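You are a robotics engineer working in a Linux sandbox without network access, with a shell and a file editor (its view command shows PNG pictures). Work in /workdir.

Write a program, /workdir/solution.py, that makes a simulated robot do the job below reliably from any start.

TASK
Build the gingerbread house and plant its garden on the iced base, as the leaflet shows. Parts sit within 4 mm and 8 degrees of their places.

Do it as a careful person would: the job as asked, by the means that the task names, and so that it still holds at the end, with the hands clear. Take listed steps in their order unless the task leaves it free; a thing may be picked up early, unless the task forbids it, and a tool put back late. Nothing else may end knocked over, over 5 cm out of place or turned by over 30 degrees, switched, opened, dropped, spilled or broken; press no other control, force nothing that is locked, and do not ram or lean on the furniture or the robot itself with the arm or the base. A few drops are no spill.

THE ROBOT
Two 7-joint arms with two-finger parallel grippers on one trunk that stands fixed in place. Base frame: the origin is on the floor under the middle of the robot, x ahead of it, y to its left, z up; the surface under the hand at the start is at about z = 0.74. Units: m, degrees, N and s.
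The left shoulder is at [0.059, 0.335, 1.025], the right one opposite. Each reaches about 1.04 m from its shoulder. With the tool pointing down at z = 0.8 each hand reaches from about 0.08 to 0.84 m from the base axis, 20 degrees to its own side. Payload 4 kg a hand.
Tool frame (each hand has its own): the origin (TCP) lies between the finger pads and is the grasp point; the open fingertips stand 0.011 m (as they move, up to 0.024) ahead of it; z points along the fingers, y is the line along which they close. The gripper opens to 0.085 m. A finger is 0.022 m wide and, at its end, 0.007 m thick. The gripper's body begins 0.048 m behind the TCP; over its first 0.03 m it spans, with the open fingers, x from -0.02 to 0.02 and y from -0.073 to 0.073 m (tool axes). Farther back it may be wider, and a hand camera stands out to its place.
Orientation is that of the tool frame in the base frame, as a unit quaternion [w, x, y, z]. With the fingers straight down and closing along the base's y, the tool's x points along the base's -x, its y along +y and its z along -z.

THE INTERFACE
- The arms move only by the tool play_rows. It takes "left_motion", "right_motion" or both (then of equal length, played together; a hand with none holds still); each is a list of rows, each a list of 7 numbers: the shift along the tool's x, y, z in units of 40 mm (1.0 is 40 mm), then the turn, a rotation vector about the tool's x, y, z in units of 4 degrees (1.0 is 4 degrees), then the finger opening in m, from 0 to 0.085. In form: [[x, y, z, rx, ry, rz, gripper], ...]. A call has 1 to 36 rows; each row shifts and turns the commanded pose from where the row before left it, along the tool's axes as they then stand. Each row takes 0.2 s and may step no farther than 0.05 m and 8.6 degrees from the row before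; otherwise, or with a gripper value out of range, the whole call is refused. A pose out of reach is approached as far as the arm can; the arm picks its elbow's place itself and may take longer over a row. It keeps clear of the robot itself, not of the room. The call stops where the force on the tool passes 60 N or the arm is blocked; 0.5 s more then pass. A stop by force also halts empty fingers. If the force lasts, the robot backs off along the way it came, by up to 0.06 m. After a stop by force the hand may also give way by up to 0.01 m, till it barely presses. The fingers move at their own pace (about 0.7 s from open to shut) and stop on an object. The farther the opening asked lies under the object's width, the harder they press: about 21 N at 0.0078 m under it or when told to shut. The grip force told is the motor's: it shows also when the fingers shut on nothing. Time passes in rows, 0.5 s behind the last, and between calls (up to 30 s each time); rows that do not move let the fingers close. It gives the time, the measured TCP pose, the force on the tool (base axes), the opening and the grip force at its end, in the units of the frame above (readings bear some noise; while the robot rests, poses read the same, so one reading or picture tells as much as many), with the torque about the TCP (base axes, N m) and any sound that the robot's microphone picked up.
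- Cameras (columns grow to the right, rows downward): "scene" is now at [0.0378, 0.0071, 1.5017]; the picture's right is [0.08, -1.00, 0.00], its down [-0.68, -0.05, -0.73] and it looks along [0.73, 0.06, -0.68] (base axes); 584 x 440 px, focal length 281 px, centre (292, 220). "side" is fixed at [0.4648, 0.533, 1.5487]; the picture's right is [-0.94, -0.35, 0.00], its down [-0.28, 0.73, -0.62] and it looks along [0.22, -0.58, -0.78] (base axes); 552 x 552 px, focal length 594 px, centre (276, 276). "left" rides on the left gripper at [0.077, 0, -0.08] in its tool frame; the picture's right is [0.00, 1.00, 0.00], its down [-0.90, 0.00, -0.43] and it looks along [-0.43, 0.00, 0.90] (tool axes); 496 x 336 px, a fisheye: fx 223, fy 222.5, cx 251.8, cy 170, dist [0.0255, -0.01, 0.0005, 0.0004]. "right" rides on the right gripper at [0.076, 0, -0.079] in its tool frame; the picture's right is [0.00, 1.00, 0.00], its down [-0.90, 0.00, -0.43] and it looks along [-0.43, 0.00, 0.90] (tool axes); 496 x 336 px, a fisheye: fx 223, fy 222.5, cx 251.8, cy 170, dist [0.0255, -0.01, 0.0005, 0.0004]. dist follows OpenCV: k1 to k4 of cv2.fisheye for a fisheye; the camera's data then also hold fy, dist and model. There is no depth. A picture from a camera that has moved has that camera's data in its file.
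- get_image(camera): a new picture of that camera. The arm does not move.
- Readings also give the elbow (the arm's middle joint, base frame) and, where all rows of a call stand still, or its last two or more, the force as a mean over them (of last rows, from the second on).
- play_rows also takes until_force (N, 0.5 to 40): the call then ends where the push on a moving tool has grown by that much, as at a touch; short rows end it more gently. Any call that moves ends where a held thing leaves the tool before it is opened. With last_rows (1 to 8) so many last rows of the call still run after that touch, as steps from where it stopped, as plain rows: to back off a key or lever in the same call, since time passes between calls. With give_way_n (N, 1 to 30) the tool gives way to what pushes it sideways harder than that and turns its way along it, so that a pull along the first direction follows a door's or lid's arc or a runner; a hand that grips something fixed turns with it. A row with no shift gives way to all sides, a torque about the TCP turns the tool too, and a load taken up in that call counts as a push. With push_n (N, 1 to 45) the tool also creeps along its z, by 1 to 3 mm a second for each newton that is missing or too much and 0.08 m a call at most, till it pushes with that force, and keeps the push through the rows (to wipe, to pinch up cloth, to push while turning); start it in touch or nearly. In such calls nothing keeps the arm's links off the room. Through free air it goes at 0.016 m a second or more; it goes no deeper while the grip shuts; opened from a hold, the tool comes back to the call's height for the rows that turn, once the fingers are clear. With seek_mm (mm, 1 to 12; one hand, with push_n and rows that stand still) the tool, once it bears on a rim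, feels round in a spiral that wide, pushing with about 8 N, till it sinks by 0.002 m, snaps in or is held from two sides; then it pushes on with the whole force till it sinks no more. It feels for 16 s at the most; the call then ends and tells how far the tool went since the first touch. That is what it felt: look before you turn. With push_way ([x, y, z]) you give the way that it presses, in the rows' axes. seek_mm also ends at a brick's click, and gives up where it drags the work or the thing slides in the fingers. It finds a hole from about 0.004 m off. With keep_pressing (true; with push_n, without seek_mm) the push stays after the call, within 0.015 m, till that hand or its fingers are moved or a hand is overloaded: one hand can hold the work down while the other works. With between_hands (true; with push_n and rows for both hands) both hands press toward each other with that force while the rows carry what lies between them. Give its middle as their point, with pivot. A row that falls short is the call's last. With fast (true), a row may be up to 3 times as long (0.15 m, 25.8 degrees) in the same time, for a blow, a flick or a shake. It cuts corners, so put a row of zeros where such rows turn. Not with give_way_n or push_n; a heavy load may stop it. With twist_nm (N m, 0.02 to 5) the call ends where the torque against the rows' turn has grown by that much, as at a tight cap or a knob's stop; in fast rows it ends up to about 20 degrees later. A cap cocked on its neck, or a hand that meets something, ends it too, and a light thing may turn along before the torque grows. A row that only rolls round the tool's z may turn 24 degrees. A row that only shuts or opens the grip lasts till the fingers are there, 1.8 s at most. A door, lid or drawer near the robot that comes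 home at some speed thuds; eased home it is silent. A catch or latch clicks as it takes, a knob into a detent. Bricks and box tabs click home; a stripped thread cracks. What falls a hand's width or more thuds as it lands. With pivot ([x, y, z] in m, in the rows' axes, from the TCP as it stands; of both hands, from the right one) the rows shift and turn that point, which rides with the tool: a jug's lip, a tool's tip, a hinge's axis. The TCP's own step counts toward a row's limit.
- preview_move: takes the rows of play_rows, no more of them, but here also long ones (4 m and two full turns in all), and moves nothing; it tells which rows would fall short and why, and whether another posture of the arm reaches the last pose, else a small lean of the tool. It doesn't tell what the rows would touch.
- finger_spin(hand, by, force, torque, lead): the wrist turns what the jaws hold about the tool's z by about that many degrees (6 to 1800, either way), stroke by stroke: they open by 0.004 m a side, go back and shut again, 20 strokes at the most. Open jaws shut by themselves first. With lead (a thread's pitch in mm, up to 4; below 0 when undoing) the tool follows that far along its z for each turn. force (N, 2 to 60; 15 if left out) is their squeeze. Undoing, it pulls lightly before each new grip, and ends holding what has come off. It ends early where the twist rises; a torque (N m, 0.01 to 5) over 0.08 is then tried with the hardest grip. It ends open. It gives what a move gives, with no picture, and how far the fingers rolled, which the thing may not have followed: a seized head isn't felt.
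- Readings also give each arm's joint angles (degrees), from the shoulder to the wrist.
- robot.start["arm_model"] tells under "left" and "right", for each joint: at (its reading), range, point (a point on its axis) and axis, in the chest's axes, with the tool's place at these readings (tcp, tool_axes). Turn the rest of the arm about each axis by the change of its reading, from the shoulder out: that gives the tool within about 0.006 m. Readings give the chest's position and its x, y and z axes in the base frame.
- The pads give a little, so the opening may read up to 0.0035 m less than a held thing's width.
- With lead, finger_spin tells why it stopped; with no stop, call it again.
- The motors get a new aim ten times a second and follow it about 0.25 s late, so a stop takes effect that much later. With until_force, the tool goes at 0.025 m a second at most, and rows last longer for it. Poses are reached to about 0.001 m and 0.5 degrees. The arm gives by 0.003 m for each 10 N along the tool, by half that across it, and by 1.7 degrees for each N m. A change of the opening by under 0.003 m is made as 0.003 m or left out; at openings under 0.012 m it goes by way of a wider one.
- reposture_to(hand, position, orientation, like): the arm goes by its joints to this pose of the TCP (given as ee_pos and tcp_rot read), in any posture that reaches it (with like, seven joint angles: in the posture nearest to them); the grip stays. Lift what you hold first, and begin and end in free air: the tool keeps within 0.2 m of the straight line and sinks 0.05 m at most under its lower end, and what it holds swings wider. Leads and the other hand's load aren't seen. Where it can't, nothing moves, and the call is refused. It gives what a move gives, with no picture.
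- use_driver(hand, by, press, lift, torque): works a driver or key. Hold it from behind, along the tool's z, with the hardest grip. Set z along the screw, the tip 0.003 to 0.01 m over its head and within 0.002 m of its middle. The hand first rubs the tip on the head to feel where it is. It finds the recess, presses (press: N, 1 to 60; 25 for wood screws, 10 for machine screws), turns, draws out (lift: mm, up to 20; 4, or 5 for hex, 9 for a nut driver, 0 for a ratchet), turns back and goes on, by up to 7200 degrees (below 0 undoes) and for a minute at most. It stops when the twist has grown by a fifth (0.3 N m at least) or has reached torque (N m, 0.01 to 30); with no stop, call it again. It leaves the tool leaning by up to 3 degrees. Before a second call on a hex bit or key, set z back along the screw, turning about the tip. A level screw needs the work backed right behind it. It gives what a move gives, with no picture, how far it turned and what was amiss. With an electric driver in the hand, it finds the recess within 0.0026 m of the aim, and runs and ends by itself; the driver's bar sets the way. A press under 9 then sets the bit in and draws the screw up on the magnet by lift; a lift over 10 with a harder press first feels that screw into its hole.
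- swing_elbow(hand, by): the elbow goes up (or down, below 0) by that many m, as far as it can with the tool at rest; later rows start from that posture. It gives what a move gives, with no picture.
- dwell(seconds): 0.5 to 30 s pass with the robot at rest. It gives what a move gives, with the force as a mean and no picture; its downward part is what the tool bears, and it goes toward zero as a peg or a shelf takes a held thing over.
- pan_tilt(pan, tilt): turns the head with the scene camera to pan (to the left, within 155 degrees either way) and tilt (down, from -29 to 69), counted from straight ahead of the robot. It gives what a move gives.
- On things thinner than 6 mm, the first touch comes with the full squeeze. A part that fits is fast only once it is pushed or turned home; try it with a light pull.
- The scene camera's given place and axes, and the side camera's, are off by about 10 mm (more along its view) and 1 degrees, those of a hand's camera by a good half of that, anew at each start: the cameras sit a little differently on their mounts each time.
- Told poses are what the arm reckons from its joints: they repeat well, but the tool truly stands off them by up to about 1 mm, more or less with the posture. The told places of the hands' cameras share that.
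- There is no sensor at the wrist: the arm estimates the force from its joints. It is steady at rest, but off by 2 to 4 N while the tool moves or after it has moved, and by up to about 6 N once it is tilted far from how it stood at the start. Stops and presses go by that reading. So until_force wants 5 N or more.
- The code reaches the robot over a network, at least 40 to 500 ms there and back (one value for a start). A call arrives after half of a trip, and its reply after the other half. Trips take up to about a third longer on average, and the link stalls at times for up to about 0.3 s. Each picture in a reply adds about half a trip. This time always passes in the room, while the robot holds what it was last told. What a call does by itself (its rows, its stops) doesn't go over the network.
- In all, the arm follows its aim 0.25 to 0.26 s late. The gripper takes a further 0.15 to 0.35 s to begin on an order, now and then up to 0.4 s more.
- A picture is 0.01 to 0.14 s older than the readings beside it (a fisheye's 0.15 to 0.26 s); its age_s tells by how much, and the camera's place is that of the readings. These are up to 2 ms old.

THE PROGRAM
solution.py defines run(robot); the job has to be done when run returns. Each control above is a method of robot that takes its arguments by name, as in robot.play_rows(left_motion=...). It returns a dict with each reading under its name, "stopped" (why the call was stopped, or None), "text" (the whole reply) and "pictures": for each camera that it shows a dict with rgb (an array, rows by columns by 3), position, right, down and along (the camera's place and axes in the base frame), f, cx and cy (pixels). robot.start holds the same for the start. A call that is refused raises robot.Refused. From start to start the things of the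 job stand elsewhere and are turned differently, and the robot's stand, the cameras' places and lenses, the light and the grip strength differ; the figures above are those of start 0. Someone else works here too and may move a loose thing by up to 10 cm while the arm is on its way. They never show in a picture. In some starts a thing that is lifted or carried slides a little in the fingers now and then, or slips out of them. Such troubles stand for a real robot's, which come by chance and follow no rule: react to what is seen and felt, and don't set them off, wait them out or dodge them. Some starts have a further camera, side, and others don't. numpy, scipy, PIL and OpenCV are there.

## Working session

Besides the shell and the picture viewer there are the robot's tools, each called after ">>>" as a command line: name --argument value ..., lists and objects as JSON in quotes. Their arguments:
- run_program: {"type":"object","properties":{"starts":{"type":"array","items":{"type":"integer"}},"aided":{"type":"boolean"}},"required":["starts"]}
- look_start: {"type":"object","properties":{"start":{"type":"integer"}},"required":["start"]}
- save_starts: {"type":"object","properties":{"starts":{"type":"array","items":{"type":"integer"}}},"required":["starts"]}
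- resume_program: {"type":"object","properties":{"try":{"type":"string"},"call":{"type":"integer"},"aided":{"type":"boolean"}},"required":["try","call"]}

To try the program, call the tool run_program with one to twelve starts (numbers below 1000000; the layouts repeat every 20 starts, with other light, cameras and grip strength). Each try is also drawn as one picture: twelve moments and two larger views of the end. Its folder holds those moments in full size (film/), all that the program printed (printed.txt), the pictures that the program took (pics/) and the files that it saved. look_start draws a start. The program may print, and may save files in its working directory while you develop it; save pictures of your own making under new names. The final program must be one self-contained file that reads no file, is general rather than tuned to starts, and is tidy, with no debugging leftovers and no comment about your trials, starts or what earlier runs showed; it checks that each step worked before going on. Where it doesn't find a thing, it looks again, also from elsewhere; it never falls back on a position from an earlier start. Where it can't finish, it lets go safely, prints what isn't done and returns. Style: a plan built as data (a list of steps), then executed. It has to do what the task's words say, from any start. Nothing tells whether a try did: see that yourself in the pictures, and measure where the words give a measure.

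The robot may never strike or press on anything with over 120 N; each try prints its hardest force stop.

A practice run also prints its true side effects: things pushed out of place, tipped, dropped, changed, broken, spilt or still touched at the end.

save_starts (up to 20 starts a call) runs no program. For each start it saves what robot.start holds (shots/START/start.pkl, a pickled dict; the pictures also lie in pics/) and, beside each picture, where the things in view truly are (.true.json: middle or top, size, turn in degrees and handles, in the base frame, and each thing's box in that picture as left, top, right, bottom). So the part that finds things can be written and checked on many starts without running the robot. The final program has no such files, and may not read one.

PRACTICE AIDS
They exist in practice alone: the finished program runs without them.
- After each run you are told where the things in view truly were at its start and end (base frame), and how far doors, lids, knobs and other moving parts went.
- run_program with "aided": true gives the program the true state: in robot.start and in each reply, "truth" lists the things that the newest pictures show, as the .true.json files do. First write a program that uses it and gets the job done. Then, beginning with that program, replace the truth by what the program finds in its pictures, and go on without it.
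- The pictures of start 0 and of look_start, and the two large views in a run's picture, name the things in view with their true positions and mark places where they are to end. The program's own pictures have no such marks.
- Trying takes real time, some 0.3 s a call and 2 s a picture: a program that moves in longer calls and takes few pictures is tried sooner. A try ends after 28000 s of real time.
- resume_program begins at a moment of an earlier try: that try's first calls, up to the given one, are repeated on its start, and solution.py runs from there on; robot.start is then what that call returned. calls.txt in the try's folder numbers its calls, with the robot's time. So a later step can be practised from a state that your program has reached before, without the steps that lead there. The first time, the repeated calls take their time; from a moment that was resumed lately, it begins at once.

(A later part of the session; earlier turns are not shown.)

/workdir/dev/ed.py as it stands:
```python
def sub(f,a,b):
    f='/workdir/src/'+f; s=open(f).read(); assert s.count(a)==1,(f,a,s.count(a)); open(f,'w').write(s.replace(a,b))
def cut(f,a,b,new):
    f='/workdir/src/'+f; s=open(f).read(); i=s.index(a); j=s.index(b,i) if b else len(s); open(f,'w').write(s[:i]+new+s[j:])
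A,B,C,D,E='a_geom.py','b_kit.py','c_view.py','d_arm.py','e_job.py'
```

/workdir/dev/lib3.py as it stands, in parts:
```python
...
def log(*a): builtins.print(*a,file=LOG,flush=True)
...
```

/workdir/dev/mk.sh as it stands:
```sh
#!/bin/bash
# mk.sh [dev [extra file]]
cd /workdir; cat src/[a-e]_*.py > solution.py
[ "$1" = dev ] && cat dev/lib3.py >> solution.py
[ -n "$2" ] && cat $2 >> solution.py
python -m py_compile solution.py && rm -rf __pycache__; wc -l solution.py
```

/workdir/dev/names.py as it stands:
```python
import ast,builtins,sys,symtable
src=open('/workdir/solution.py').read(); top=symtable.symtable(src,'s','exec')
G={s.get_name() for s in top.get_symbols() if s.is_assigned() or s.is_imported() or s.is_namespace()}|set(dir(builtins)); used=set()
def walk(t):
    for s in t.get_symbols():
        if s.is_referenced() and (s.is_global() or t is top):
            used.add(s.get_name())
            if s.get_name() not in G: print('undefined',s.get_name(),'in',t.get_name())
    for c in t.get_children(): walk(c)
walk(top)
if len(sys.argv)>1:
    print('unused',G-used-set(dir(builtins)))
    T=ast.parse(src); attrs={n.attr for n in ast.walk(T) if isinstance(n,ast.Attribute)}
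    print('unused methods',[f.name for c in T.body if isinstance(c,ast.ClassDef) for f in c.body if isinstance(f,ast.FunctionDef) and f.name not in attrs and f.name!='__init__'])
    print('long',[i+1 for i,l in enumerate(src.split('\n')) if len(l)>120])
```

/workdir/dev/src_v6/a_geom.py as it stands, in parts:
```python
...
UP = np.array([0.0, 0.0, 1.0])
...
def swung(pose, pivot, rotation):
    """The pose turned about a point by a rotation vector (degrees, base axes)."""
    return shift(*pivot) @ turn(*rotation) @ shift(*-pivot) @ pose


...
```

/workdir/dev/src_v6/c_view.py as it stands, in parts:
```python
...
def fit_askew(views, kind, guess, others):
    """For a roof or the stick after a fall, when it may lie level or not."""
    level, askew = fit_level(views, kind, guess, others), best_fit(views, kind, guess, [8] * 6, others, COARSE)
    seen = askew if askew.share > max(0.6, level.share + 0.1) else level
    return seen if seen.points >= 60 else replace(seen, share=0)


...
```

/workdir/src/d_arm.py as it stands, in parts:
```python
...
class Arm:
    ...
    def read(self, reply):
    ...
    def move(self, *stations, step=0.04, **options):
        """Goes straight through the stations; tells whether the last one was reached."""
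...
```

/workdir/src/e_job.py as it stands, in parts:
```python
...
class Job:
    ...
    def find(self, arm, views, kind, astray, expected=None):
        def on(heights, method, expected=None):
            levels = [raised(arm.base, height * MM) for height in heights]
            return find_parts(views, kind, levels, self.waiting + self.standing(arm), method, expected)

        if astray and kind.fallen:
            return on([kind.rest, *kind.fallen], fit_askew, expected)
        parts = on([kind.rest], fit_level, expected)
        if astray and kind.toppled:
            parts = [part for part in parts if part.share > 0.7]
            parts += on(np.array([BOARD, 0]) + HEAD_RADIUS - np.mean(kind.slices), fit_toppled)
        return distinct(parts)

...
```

```bash
cd /workdir && python3 - <<'E'
exec(open('dev/ed.py').read())
sub(E,'''        if astray and kind.fallen:
            return on([kind.rest, *kind.fallen], fit_askew, expected)
        parts = on([kind.rest], fit_level, expected)
        if astray and kind.toppled:
''','''        if astray and not kind.toppled:
            return on([kind.rest, *kind.fallen], fit_askew, expected)
        parts = on([kind.rest], fit_level, expected)
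        if astray:
''')
sub(C,'"""For a roof or the stick after a fall, when it may lie level or not."""','"""For a part of the house that has been dropped or put back, and so may be level or not."""')
E
cat > dev/inj7.py <<'E'


# ======== plates are put back twice, the second time leaning
_N={}; _es2=end_shift
def end_shift(*a):
    k=_N[STATE['step']]=_N.get(STATE['step'],0)+1; r=_es2(*a); return 9 if k<3 else r
_lg=Arm.let_go
def let_go(s,grasp,*a,**k):
    if sys._getframe(1).f_code.co_name=='put_back' and _N[STATE['step']]==2:
        foot=(s.aim@np.linalg.inv(grasp.hold))[:3,3]+0.005*UP; now=math.degrees(math.asin(abs(s.aim[2,1])))
        s.move(swung(s.aim,foot,np.array([0,-(8-now),0])),step=0.002); log('    INJECT lean')
    _lg(s,grasp,*a,**k)
Arm.let_go=let_go
PLAN=PLAN[:10]
E
dev/mk.sh dev dev/inj7.py
```

```text
1442 solution.py
```

>>> run_program --starts '[925,926]' --aided true

```text
start 925: the program ran to its end; ended at 1350 s after 937 calls; force stops 0; side effects: none; picture: runs/068_start925/film.png
truly, at the start (base frame, m): gingerbread wall middle [0.723, 0.235, 0.773], turned -90.0 degrees; gingerbread gable middle [0.793, 0.235, 0.792], turned -90.0 degrees; gingerbread roof middle [0.648, 0.235, 0.759], turned 0.0 degrees; gingerbread wall middle [0.723, -0.255, 0.773], turned -90.0 degrees; gingerbread gable middle [0.793, -0.255, 0.792], turned -90.0 degrees; gingerbread roof middle [0.648, -0.255, 0.759], turned 0.0 degrees; peppermint stick middle [0.799, -0.01, 0.764], turned 0.0 degrees; sugar tree middle [0.568, 0.155, 0.78], turned -90.0 degrees; sugar tree middle [0.568, 0.251, 0.78], turned -90.0 degrees; sugar tree middle [0.568, -0.25, 0.78], turned -90.0 degrees; orange lollipop middle [0.568, 0.203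, 0.78], turned -90.0 degrees; orange lollipop middle [0.568, -0.31, 0.78], turned -90.0 degrees; red toadstool middle [0.568, 0.299, 0.771], turned -90.0 degrees; red toadstool middle [0.568, -0.19, 0.771], turned -90.0 degrees; iced base middle [0.653, -0.01, 0.759], turned -90.0 degrees
truly, at the end (base frame, m): gingerbread wall middle [0.653, 0.03, 0.789], turned 180.0 degrees; gingerbread gable middle [0.612, -0.009, 0.808], turned -90.0 degrees; gingerbread roof middle [0.648, 0.235, 0.759], turned 0.0 degrees; gingerbread wall middle [0.653, -0.05, 0.789], turned 0.0 degrees; gingerbread gable middle [0.693, -0.011, 0.808], turned -90.0 degrees; gingerbread roof middle [0.657, -0.201, 0.759], turned -1.0 degrees; peppermint stick middle [0.799, -0.01, 0.764], turned 0.0 degrees; sugar tree middle [0.568, 0.155, 0.78], turned -90.0 degrees; sugar tree middle [0.568, 0.251, 0.78], turned -90.0 degrees; sugar tree middle [0.568, -0.25, 0.78], turned -90.0 degrees; orange lollipop middle [0.568, 0.203, 0.78], turned -90.0 degrees; orange lollipop middle [0.568, -0.31, 0.78], turned -90.0 degrees; red toadstool middle [0.568, 0.299, 0.771], turned -90.0 degrees; red toadstool middle [0.568, -0.19, 0.771], turned -90.0 degrees; iced base middle [0.653, -0.01, 0.759], turned -90.0 degrees; green work board middle [0.683, -0.01, 0.752], turned -90.0 degrees
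The house is built and the garden planted.

start 926: the program ran to its end; ended at 1364 s after 876 calls; force stops 0; side effects: none; picture: runs/068_start926/film.png
truly, at the start (base frame, m): gingerbread wall middle [0.723, 0.235, 0.773], turned -90.0 degrees; gingerbread gable middle [0.793, 0.235, 0.792], turned -90.0 degrees; gingerbread roof middle [0.648, 0.235, 0.759], turned 0.0 degrees; gingerbread wall middle [0.723, -0.255, 0.773], turned -90.0 degrees; gingerbread gable middle [0.793, -0.255, 0.792], turned -90.0 degrees; gingerbread roof middle [0.648, -0.255, 0.759], turned 0.0 degrees; peppermint stick middle [0.799, -0.01, 0.764], turned 0.0 degrees; sugar tree middle [0.568, 0.155, 0.78], turned -90.0 degrees; sugar tree middle [0.568, 0.251, 0.78], turned -90.0 degrees; sugar tree middle [0.568, -0.25, 0.78], turned -90.0 degrees; orange lollipop middle [0.568, 0.203, 0.78], turned -90.0 degrees; orange lollipop middle [0.568, -0.31, 0.78], turned -90.0 degrees; red toadstool middle [0.568, 0.299, 0.771], turned -90.0 degrees; red toadstool middle [0.568, -0.19, 0.771], turned -90.0 degrees; iced base middle [0.653, -0.01, 0.759], turned -90.0 degrees; green work board middle [0.683, -0.01, 0.752], turned -90.0 degrees
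truly, at the end (base frame, m): gingerbread wall middle [0.653, 0.03, 0.789], turned 180.0 degrees; gingerbread gable middle [0.614, -0.01, 0.808], turned -90.0 degrees; gingerbread roof middle [0.648, 0.235, 0.759], turned 0.0 degrees; gingerbread wall middle [0.654, -0.05, 0.789], turned 0.0 degrees; gingerbread gable middle [0.694, -0.011, 0.808], turned -90.0 degrees; gingerbread roof middle [0.648, -0.255, 0.759], turned 0.0 degrees; peppermint stick middle [0.799, -0.01, 0.764], turned 0.0 degrees; sugar tree middle [0.568, 0.155, 0.78], turned -90.0 degrees; sugar tree middle [0.568, 0.251, 0.78], turned -90.0 degrees; sugar tree middle [0.568, -0.25, 0.78], turned -90.0 degrees; orange lollipop middle [0.568, 0.203, 0.78], turned -90.0 degrees; orange lollipop middle [0.568, -0.31, 0.78], turned -90.0 degrees; red toadstool middle [0.568, 0.299, 0.771], turned -90.0 degrees; red toadstool middle [0.568, -0.19, 0.771], turned -90.0 degrees; iced base middle [0.653, -0.01, 0.759], turned -90.0 degrees; green work board middle [0.683, -0.01, 0.752], turned -90.0 degrees
The house is built and the garden planted.
```

```bash
cd /workdir; for d in runs/068*; do sed -n '/== left wall/,$p' $d/log.txt | awk '/^==/{on=0;print} /INJECT/{on=1} on' | sed -E 's/\[[0-9, ]+\] //; s/#[0-9]+ //; s/ +/ /g; s/\[ /[/g' | grep -v "  stop" | cut -c1-130 | head -60; done
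```

```text
== left wall t=0
 INJECT lean
 parts wall [(723.0, 234.0, 748.5, 89.9)] shares [0.78, 0.6, 0.41, 0.41, 0.35, 0.31]
 parts wall [(723.6, 234.2, 749.8, 89.9)] shares [0.96, 0.96, 0.95, 0.66, 0.51, 0.42]
 lower [-0.0 -0.0 0.1] False sq 0.1
 fit reach_round wall [0.3 -0.2 0.1 0.5 0.1 -0.0] 0.74/265 err[-0.7 0.2 1.6] tilt9
 fit reach_round wall [0.1 -0.1 -0.0 0.3 -0.0 0.0] 0.85/482 err[-1.0 0.2 1.6] tilt9
 grip True w 5.9 sq 4.4
 end_shift 50 0.2 err[0.3 0.1 1.2] tilt1
 lower [0.3 -0.2 2.1] False sq 3.7
 fit measure_placed wall [-0.2 -0.8 -0.4 -0.5 0.5 -0.0] 0.93/264 err[-0.2 -0.2 -0.6] tilt0
== right wall t=0
 INJECT lean
 parts wall [(724.7, -256.6, 749.8, 89.9)] shares [0.94, 0.89, 0.79, 0.37, 0.37, 0.25]
 parts wall [(724.4, -256.1, 750.2, 90.0)] shares [0.87, 0.86, 0.86, 0.58, 0.54, 0.46]
 lower [0.6 0.0 -0.1] False sq 0.0
 fit reach_round wall [0.1 -0.5 0.0 0.5 -0.0 -0.1] 0.76/249 err[0.1 -0.2 1.3] tilt15
 fit reach_round wall [0.1 -0.2 -0.2 0.5 -0.0 -0.1] 0.81/485 err[0.1 0.0 1.1] tilt15
 grip True w 5.9 sq 2.4
 end_shift 72 0.2 err[0.2 0.1 1.7] tilt1
 lower [-0.0 0.5 1.3] False sq 2.2
 fit measure_placed wall [0.3 1.8 -2.2 1.4 0.1 0.1] 0.91/253 err[1.0 0.8 -2.3] tilt0
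== back gable t=0
 INJECT lean
 parts gable [(794.8, -255.6, 750.0, 89.8)] shares [0.86, 0.35, 0.31, 0.3, 0.22, 0.14]
 parts gable [(793.7, -255.1, 750.4, 89.6)] shares [0.9, 0.9, 0.9, 0.35, 0.3, 0.24]
 lower [0.2 -0.1 -0.3] False sq 0.0
 fit reach_round gable [-0.8 -0.3 -0.1 0.1 -0.0 -0.1] 0.79/247 err[0.1 -0.2 2.2] tilt15
 fit reach_round gable [-0.4 -0.2 -0.2 0.2 -0.0 -0.1] 0.84/472 err[0.6 -0.0 2.0] tilt15
 grip True w 5.9 sq 4.1
 end_shift 94 2.6 err[-0.3 -0.4 2.3] tilt2
 lower [0.3 0.6 2.8] False sq 3.9
 fit measure_placed gable [0.7 -0.8 -0.7 -0.9 -0.3 -0.1] 0.93/164 err[-0.2 -0.4 -0.5] tilt0
== front gable t=0
 INJECT lean
 parts gable [(794.0, 233.6, 750.5, 89.8)] shares [0.87, 0.37, 0.2, 0.18, 0.08, 0.05]
 parts gable [(794.1, 233.4, 750.2, 89.8)] shares [0.91, 0.9, 0.9, 0.39, 0.28, 0.07]
 lower [-0.1 0.3 -0.5] False sq 0.0
 fit reach_round gable [0.4 0.1 -0.1 0.5 -0.0 0.3] 0.66/238 err[-0.1 0.7 1.4] tilt13
 fit reach_round gable [0.1 0.0 -0.3 0.1 -0.1 0.1] 0.80/446 err[-0.4 0.5 1.2] tilt13
 grip True w 5.9 sq 3.1
 end_shift 116 0.7 err[-0.8 -0.2 1.1] tilt0
 lower [-0.0 0.5 2.3] False sq 3.4
 fit measure_placed gable [0.3 0.9 1.0 0.4 -0.2 0.2] 0.91/208 err[-1.4 -0.1 1.0] tilt0
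PRINT The house is built and the garden planted.
end t=0 calls 937 shots 119
== left wall t=0
 INJECT lean
 parts wall [(724.3, 235.0, 749.4, 89.5)] shares [0.87, 0.48, 0.33, 0.32, 0.28, 0.22]
 parts wall [(724.1, 235.1, 750.1, 89.4)] shares [0.96, 0.96, 0.95, 0.73, 0.53, 0.49]
 lower [-0.3 0.5 -0.2] False sq 0.1
 fit reach_round wall [0.3 -0.1 0.0 0.3 0.0 -0.0] 0.79/243 err[0.6 0.3 1.8] tilt10
 fit reach_round wall [-0.0 -0.0 0.1 0.3 -0.1 -0.0] 0.86/466 err[0.2 0.4 1.9] tilt10
 grip True w 6.1 sq 4.2
 end_shift 50 0.2 err[-0.3 -0.1 2.1] tilt1
 stop left stopped in row 12 (left hand): the force on the tool changed by as muc [1.2 0.8 2.2]
 lower [0.3 -0.2 2.9] False sq 4.6
 fit measure_placed wall [0.4 0.1 -1.1 -0.5 -0.2 -0.1] 0.91/253 err[0.5 0.2 -1.1] tilt0
== right wall t=0
 INJECT lean
 parts wall [(724.4, -255.6, 750.0, 89.9)] shares [0.96, 0.9, 0.78, 0.47, 0.41, 0.38]
 parts wall [(723.9, -255.2, 750.4, 89.7)] shares [1.0, 0.91, 0.9, 0.89, 0.48, 0.29]
 lower [-0.4 0.1 -0.3] False sq 0.2
 fit reach_round wall [-0.2 -0.6 0.0 0.7 -0.1 0.0] 0.78/253 err[-1.2 0.2 1.7] tilt15
 fit reach_round wall [-0.0 -0.4 -0.2 0.5 0.1 0.0] 0.77/424 err[-1.1 0.4 1.5] tilt15
 grip True w 6.1 sq 5.3
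 end_shift 72 0.2 err[-0.8 -0.6 2.1] tilt0
 lower [-0.3 0.2 2.1] False sq 5.3
 fit measure_placed wall [0.0 0.8 -0.9 1.0 0.1 -0.0] 0.92/220 err[-0.4 -0.4 -0.8] tilt0
== back gable t=0
 INJECT lean
 parts gable [(794.0, -256.0, 750.7, 89.9)] shares [0.83, 0.35, 0.33, 0.2, 0.14, 0.1]
 parts gable [(793.4, -256.0, 751.0, 89.8)] shares [0.9, 0.89, 0.89, 0.48, 0.31, 0.28]
 lower [0.1 0.3 -0.2] False sq 0.1
 fit reach_round gable [-0.7 -0.1 -0.1 -0.2 -0.0 -0.3] 0.73/203 err[-0.8 -0.0 2.7] tilt15
 fit reach_round gable [-0.4 -0.1 -0.3 -0.1 -0.1 -0.2] 0.81/423 err[-0.5 0.1 2.6] tilt15
 grip True w 6.1 sq 2.7
 end_shift 94 2.1 err[0.4 -0.6 2.8] tilt1
 lower [1.1 0.0 3.0] False sq 2.5
 fit measure_placed gable [0.6 0.7 -0.4 -0.2 -0.2 -0.0] 0.87/204 err[0.3 -0.6 -0.0] tilt0
== front gable t=0
 INJECT lean
 parts gable [(794.9, 234.0, 751.2, 89.8)] shares [0.92, 0.45, 0.33, 0.33, 0.22, 0.17]
 parts gable [(794.7, 234.2, 750.3, 89.8)] shares [0.94, 0.93, 0.93, 0.49, 0.44, 0.35]
 lower [-0.6 -0.8 -0.3] False sq 0.0
 fit reach_round gable [0.2 -0.2 -0.1 0.2 -0.0 -0.1] 0.78/202 err[0.4 -0.6 1.8] tilt15
 fit reach_round gable [-0.0 -0.1 -0.4 0.3 -0.1 -0.0] 0.87/427 err[0.2 -0.4 1.5] tilt15
 grip True w 6.1 sq 5.2
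 end_shift 116 2.1 err[-0.1 -0.2 2.3] tilt1
 lower [0.5 -0.1 2.7] False sq 4.9
 fit measure_placed gable [-0.5 0.0 0.5 0.8 0.3 0.4] 0.87/181 err[-0.3 0.3 0.7] tilt0
PRINT The house is built and the garden planted.
end t=0 calls 876 shots 119
```

```bash
cd /workdir && cp -r src dev/src_v7 && dev/mk.sh && python3 dev/names.py x; wc -l solution.py; cat dev/mk.sh; tail -80 solution.py
```

```text
1355 solution.py
unused {'run', 'side'}
unused methods []
long []
1355 solution.py
#!/bin/bash
# mk.sh [dev [extra file]]
cd /workdir; cat src/[a-e]_*.py > solution.py
[ "$1" = dev ] && cat dev/lib3.py >> solution.py
[ -n "$2" ] && cat $2 >> solution.py
python -m py_compile solution.py && rm -rf __pycache__; wc -l solution.py
            arm.let_go(part.model.grasp)
            if self.check(arm, placed):
                self.built.append(placed)
                return
        raise Trouble(f"the {kind.name} could not be set in its place")

    # ------------------------------------------------------------ ending

    def inspect(self):
        """Looks at every part once more, but for the walls, which are hidden under the parts that they bear."""
        amiss = [part for part in self.built if part.kind is not WALL]
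        for hand in ("right", "left"):
            arm = self.use(hand)
            views = self.overview(arm)
            amiss = [part for part in amiss if not self.measure_placed(arm, views, part)[1]]
            if not amiss:
                return
        raise Trouble(f"not seen in place: {', '.join(part.kind.name for part in amiss)}")

    def clear_hands(self):
        for arm in self.arms:
            arm.opening = arm.WIDE
            arm.park()

    def give_up(self):
        """Sets down what is held and takes the hands away, as far as that can be done."""
        for arm in self.arms:
            with suppress(Trouble, self.robot.Refused):
                if arm.holding:
                    arm.put_back()
            with suppress(Trouble, self.robot.Refused):
                arm.holding = None
                arm.move(raised(arm.aim, max(0, TABLE + 0.17 - arm.aim[2, 3])), step=0.015)
                arm.opening = arm.WIDE
                arm.park()


# ---------------------------------------------------------------- the plan

def slope(side):
    return at(0, 0, 88.5) @ turn(x=-35 * side) @ at(0, 33.5 * side, 0, 90 * side)


# Each part's step names the hand, the kind, the place on the base, and the heading to take it with.
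PLAN = [
    ("bring the arms into their working posture", Job.get_ready),
    ("find the iced base", Job.find_base),
    ("measure the base with the right hand", Job.measure_base, "right"),
    ("find the parts on the right", Job.survey, "right"),
    ("measure the base with the left hand", Job.measure_base, "left"),
    ("find the parts on the left", Job.survey, "left"),
    ("left wall", Job.set_part, "left", WALL, at(0, 40), 90),
    ("right wall", Job.set_part, "right", WALL, at(0, -40), -90),
    ("back gable", Job.set_part, "right", GABLE, at(40, 0, yaw=-90), -90),
    ("front gable", Job.set_part, "left", GABLE, at(-40, 0, yaw=90), 90),
    ("left roof", Job.set_part, "left", ROOF, slope(1), 0),
    ("right roof", Job.set_part, "right", ROOF, slope(-1), 0),
    ("peppermint stick on the ridge", Job.set_part, "right", STICK, at(0, 0, 95, yaw=180), -90),
    ("first tree", Job.set_part, "left", TREE, at(*TREE_HOLES[0], yaw=-90), -90),
    ("second tree", Job.set_part, "right", TREE, at(*TREE_HOLES[1], yaw=90), 90),
    ("third tree", Job.set_part, "right", TREE, at(*TREE_HOLES[2], yaw=90), 90),
    ("right lollipop", Job.set_part, "right", LOLLIPOP, at(*LOLLIPOP_HOLES[0]), -90),
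    ("left lollipop", Job.set_part, "left", LOLLIPOP, at(*LOLLIPOP_HOLES[1]), 90),
    ("left toadstool", Job.set_part, "left", TOADSTOOL, at(*TOADSTOOL_HOLES[0], yaw=-90), -90),
    ("right toadstool", Job.set_part, "right", TOADSTOOL, at(*TOADSTOOL_HOLES[1], yaw=90), 90),
    ("check the whole", Job.inspect),
    ("take the hands away", Job.clear_hands),
]


def run(robot):
    job = Job(robot)
    for number, (name, action, *details) in enumerate(PLAN):
        try:
            action(job, *details)
        except Exception as trouble:  # whatever it is, the hands must end empty and clear
            job.give_up()
            print(f"Stopped at '{name}': {trouble}. Not done: {'; '.join(step[0] for step in PLAN[number:])}.")
            return
    print("The house is built and the garden planted.")
```

>>> run_program --starts '[160,161,162]'

```text
start 160: the program ran to its end; ended at 1236 s after 861 calls; force stops 0; side effects: none; picture: runs/069_start160/film.png
truly, at the start (base frame, m): gingerbread wall middle [0.723, 0.235, 0.773], turned -90.0 degrees; gingerbread gable middle [0.793, 0.235, 0.792], turned -90.0 degrees; gingerbread roof middle [0.648, 0.235, 0.759], turned 0.0 degrees; gingerbread wall middle [0.723, -0.255, 0.773], turned -90.0 degrees; gingerbread gable middle [0.793, -0.255, 0.792], turned -90.0 degrees; gingerbread roof middle [0.648, -0.255, 0.759], turned 0.0 degrees; peppermint stick middle [0.799, -0.01, 0.764], turned 0.0 degrees; sugar tree middle [0.568, 0.155, 0.78], turned -90.0 degrees; sugar tree middle [0.568, 0.251, 0.78], turned -90.0 degrees; sugar tree middle [0.568, -0.25, 0.78], turned -90.0 degrees; orange lollipop middle [0.568, 0.203, 0.78], turned -90.0 degrees; orange lollipop middle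 [0.568, -0.31, 0.78], turned -90.0 degrees; red toadstool middle [0.568, 0.299, 0.771], turned -90.0 degrees; red toadstool middle [0.568, -0.19, 0.771], turned -90.0 degrees; iced base middle [0.653, -0.01, 0.759], turned -90.0 degrees; green work board middle [0.683, -0.01, 0.752], turned -90.0 degrees
truly, at the end (base frame, m): gingerbread wall middle [0.653, 0.03, 0.789], turned -180.0 degrees; gingerbread gable middle [0.613, -0.01, 0.808], turned -90.0 degrees; gingerbread roof middle [0.653, 0.025, 0.842], turned 90.0 degrees; gingerbread wall middle [0.653, -0.05, 0.789], turned 0.0 degrees; gingerbread gable middle [0.693, -0.01, 0.808], turned -90.0 degrees; gingerbread roof middle [0.653, -0.045, 0.842], turned -90.0 degrees; peppermint stick middle [0.653, -0.01, 0.858], turned -90.0 degrees; sugar tree middle [0.653, -0.107, 0.78], turned -97.0 degrees; sugar tree middle [0.712, 0.086, 0.78], turned -95.0 degrees; sugar tree middle [0.713, -0.107, 0.78], turned -90.0 degrees; orange lollipop middle [0.575, 0.02, 0.78], turned -180.0 degrees; orange lollipop middle [0.575, -0.04, 0.78], turned 7.0 degrees; red toadstool middle [0.632, 0.086, 0.771], turned -90.0 degrees; red toadstool middle [0.583, -0.1, 0.771], turned -90.0 degrees
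The house is built and the garden planted.

start 161: the program ran to its end; ended at 1229 s after 897 calls; force stops 0; side effects: none; picture: runs/069_start161/film.png
truly, at the start (base frame, m): gingerbread wall middle [0.723, 0.235, 0.773], turned -90.0 degrees; gingerbread gable middle [0.793, 0.235, 0.792], turned -90.0 degrees; gingerbread roof middle [0.648, 0.235, 0.759], turned 0.0 degrees; gingerbread wall middle [0.723, -0.255, 0.773], turned -90.0 degrees; gingerbread gable middle [0.793, -0.255, 0.792], turned -90.0 degrees; gingerbread roof middle [0.648, -0.255, 0.759], turned 0.0 degrees; peppermint stick middle [0.799, -0.01, 0.764], turned 0.0 degrees; sugar tree middle [0.568, 0.155, 0.78], turned -90.0 degrees; sugar tree middle [0.568, 0.251, 0.78], turned -90.0 degrees; sugar tree middle [0.568, -0.25, 0.78], turned -90.0 degrees; orange lollipop middle [0.568, 0.203, 0.78], turned -90.0 degrees; orange lollipop middle [0.568, -0.31, 0.78], turned -90.0 degrees; red toadstool middle [0.568, 0.299, 0.771], turned -90.0 degrees; red toadstool middle [0.568, -0.19, 0.771], turned -90.0 degrees; iced base middle [0.653, -0.01, 0.759], turned -90.0 degrees; green work board middle [0.683, -0.01, 0.752], turned -90.0 degrees
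truly, at the end (base frame, m): gingerbread wall middle [0.653, 0.03, 0.789], turned 180.0 degrees; gingerbread gable middle [0.613, -0.01, 0.808], turned -90.0 degrees; gingerbread roof middle [0.652, 0.024, 0.842], turned 89.0 degrees; gingerbread wall middle [0.653, -0.051, 0.789], turned 0.0 degrees; gingerbread gable middle [0.693, -0.011, 0.808], turned -90.0 degrees; gingerbread roof middle [0.654, -0.046, 0.842], turned -91.0 degrees; peppermint stick middle [0.654, -0.011, 0.858], turned -91.0 degrees; sugar tree middle [0.653, -0.107, 0.78], turned -90.0 degrees; sugar tree middle [0.713, 0.086, 0.78], turned -90.0 degrees; sugar tree middle [0.713, -0.107, 0.78], turned -90.0 degrees; orange lollipop middle [0.575, 0.019, 0.78], turned -180.0 degrees; orange lollipop middle [0.574, -0.041, 0.78], turned 0.0 degrees; red toadstool middle [0.632, 0.087, 0.771], turned -90.0 degrees; red toadstool middle [0.583, -0.101, 0.771], turned -90.0 degrees
The house is built and the garden planted.

start 162: the program ran to its end; ended at 1431 s after 915 calls; force stops 0; side effects: none; picture: runs/069_start162/film.png
truly, at the start (base frame, m): gingerbread wall middle [0.723, 0.235, 0.773], turned -90.0 degrees; gingerbread gable middle [0.793, 0.235, 0.792], turned -90.0 degrees; gingerbread roof middle [0.648, 0.235, 0.759], turned 0.0 degrees; gingerbread wall middle [0.723, -0.255, 0.773], turned -90.0 degrees; gingerbread gable middle [0.793, -0.255, 0.792], turned -90.0 degrees; gingerbread roof middle [0.648, -0.255, 0.759], turned 0.0 degrees; peppermint stick middle [0.799, -0.01, 0.764], turned 0.0 degrees; sugar tree middle [0.568, 0.155, 0.78], turned -90.0 degrees; sugar tree middle [0.568, 0.251, 0.78], turned -90.0 degrees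; sugar tree middle [0.568, -0.25, 0.78], turned -90.0 degrees; orange lollipop middle [0.568, 0.203, 0.78], turned -90.0 degrees; orange lollipop middle [0.568, -0.31, 0.78], turned -90.0 degrees; red toadstool middle [0.568, 0.299, 0.771], turned -90.0 degrees; red toadstool middle [0.568, -0.19, 0.771], turned -90.0 degrees; iced base middle [0.653, -0.01, 0.759], turned -90.0 degrees
truly, at the end (base frame, m): gingerbread wall middle [0.653, 0.03, 0.789], turned 180.0 degrees; gingerbread gable middle [0.613, -0.01, 0.808], turned -90.0 degrees; gingerbread roof middle [0.653, 0.025, 0.842], turned 90.0 degrees; gingerbread wall middle [0.653, -0.05, 0.789], turned 0.0 degrees; gingerbread gable middle [0.693, -0.01, 0.808], turned -90.0 degrees; gingerbread roof middle [0.654, -0.045, 0.842], turned -90.0 degrees; peppermint stick middle [0.653, -0.01, 0.858], turned -90.0 degrees; sugar tree middle [0.653, -0.106, 0.78], turned -90.0 degrees; sugar tree middle [0.713, 0.087, 0.78], turned -90.0 degrees; sugar tree middle [0.713, -0.107, 0.78], turned -90.0 degrees; orange lollipop middle [0.575, 0.02, 0.78], turned -180.0 degrees; orange lollipop middle [0.576, -0.039, 0.78], turned 0.0 degrees; red toadstool middle [0.633, 0.087, 0.771], turned -90.0 degrees; red toadstool middle [0.583, -0.099, 0.771], turned -90.0 degrees
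The house is built and the garden planted.
```

View /workdir/runs/069_start160/film.png

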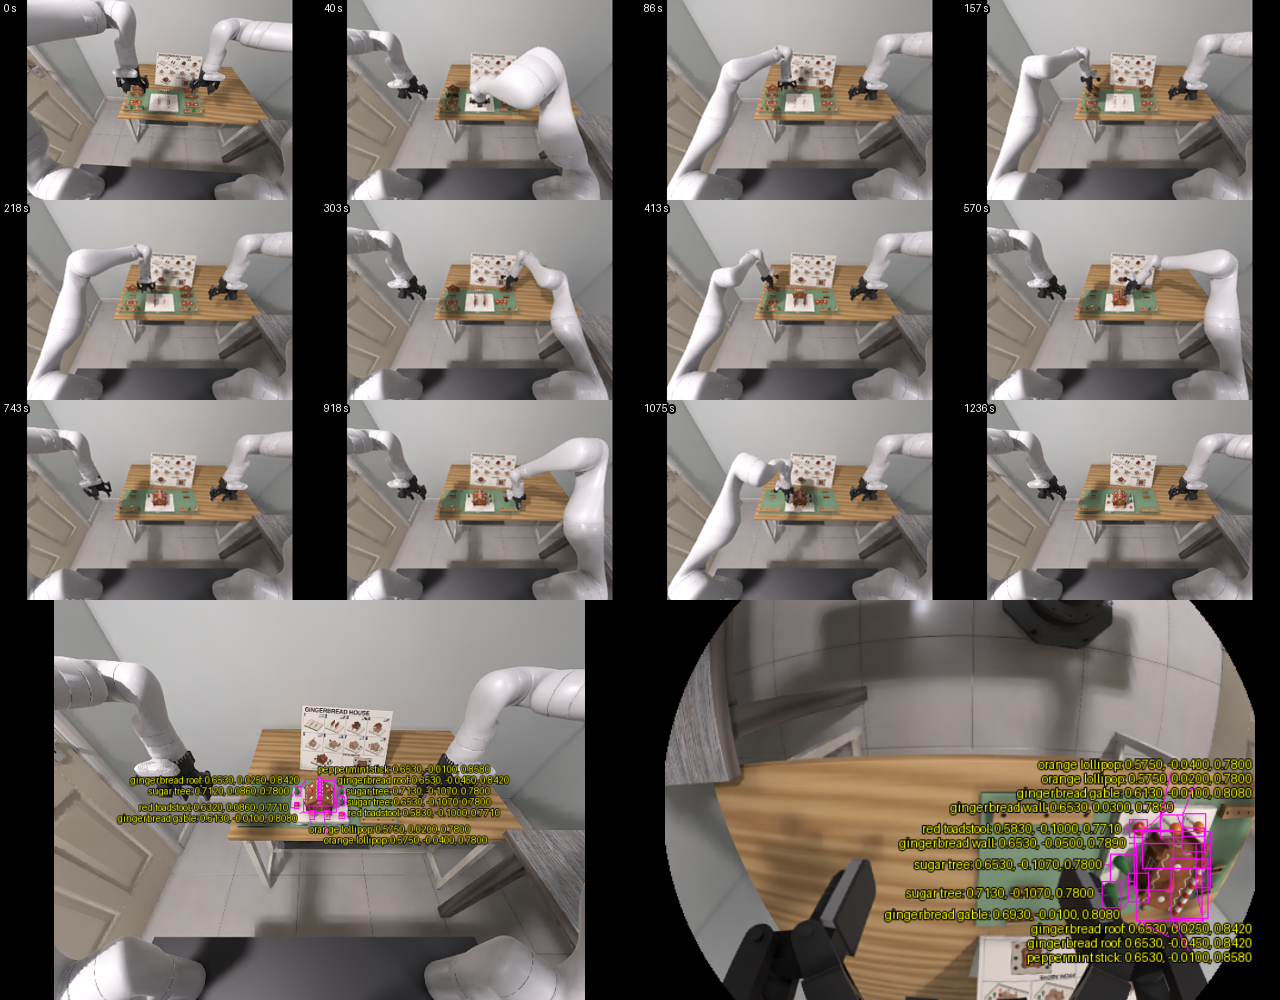

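```bash
cd /workdir; ls runs/069_start160 runs/069_start160/film
```

```text
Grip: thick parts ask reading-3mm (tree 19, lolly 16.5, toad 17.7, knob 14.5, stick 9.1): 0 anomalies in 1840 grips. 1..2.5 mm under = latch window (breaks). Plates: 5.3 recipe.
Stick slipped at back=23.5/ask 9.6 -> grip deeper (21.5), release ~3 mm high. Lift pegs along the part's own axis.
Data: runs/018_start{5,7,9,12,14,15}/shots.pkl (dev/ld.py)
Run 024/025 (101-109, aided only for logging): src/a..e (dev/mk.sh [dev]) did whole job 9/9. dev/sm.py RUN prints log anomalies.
Run 028 (114-121 natural, aided for logging) 8/8. Run 029 (dev/inj2.py, roof drops injected): level carry -> 15/15 recovered. mk.sh dev EXTRA appends a file.
runs/069_start160:
calls.txt
film
film.png
pics
printed.txt
solution.py

runs/069_start160/film:
00_0s.png
01_40s.png
02_86s.png
03_157s.png
04_218s.png
05_303s.png
06_413s.png
07_570s.png
08_743s.png
09_918s.png
10_1075s.png
11_1236s.png
```

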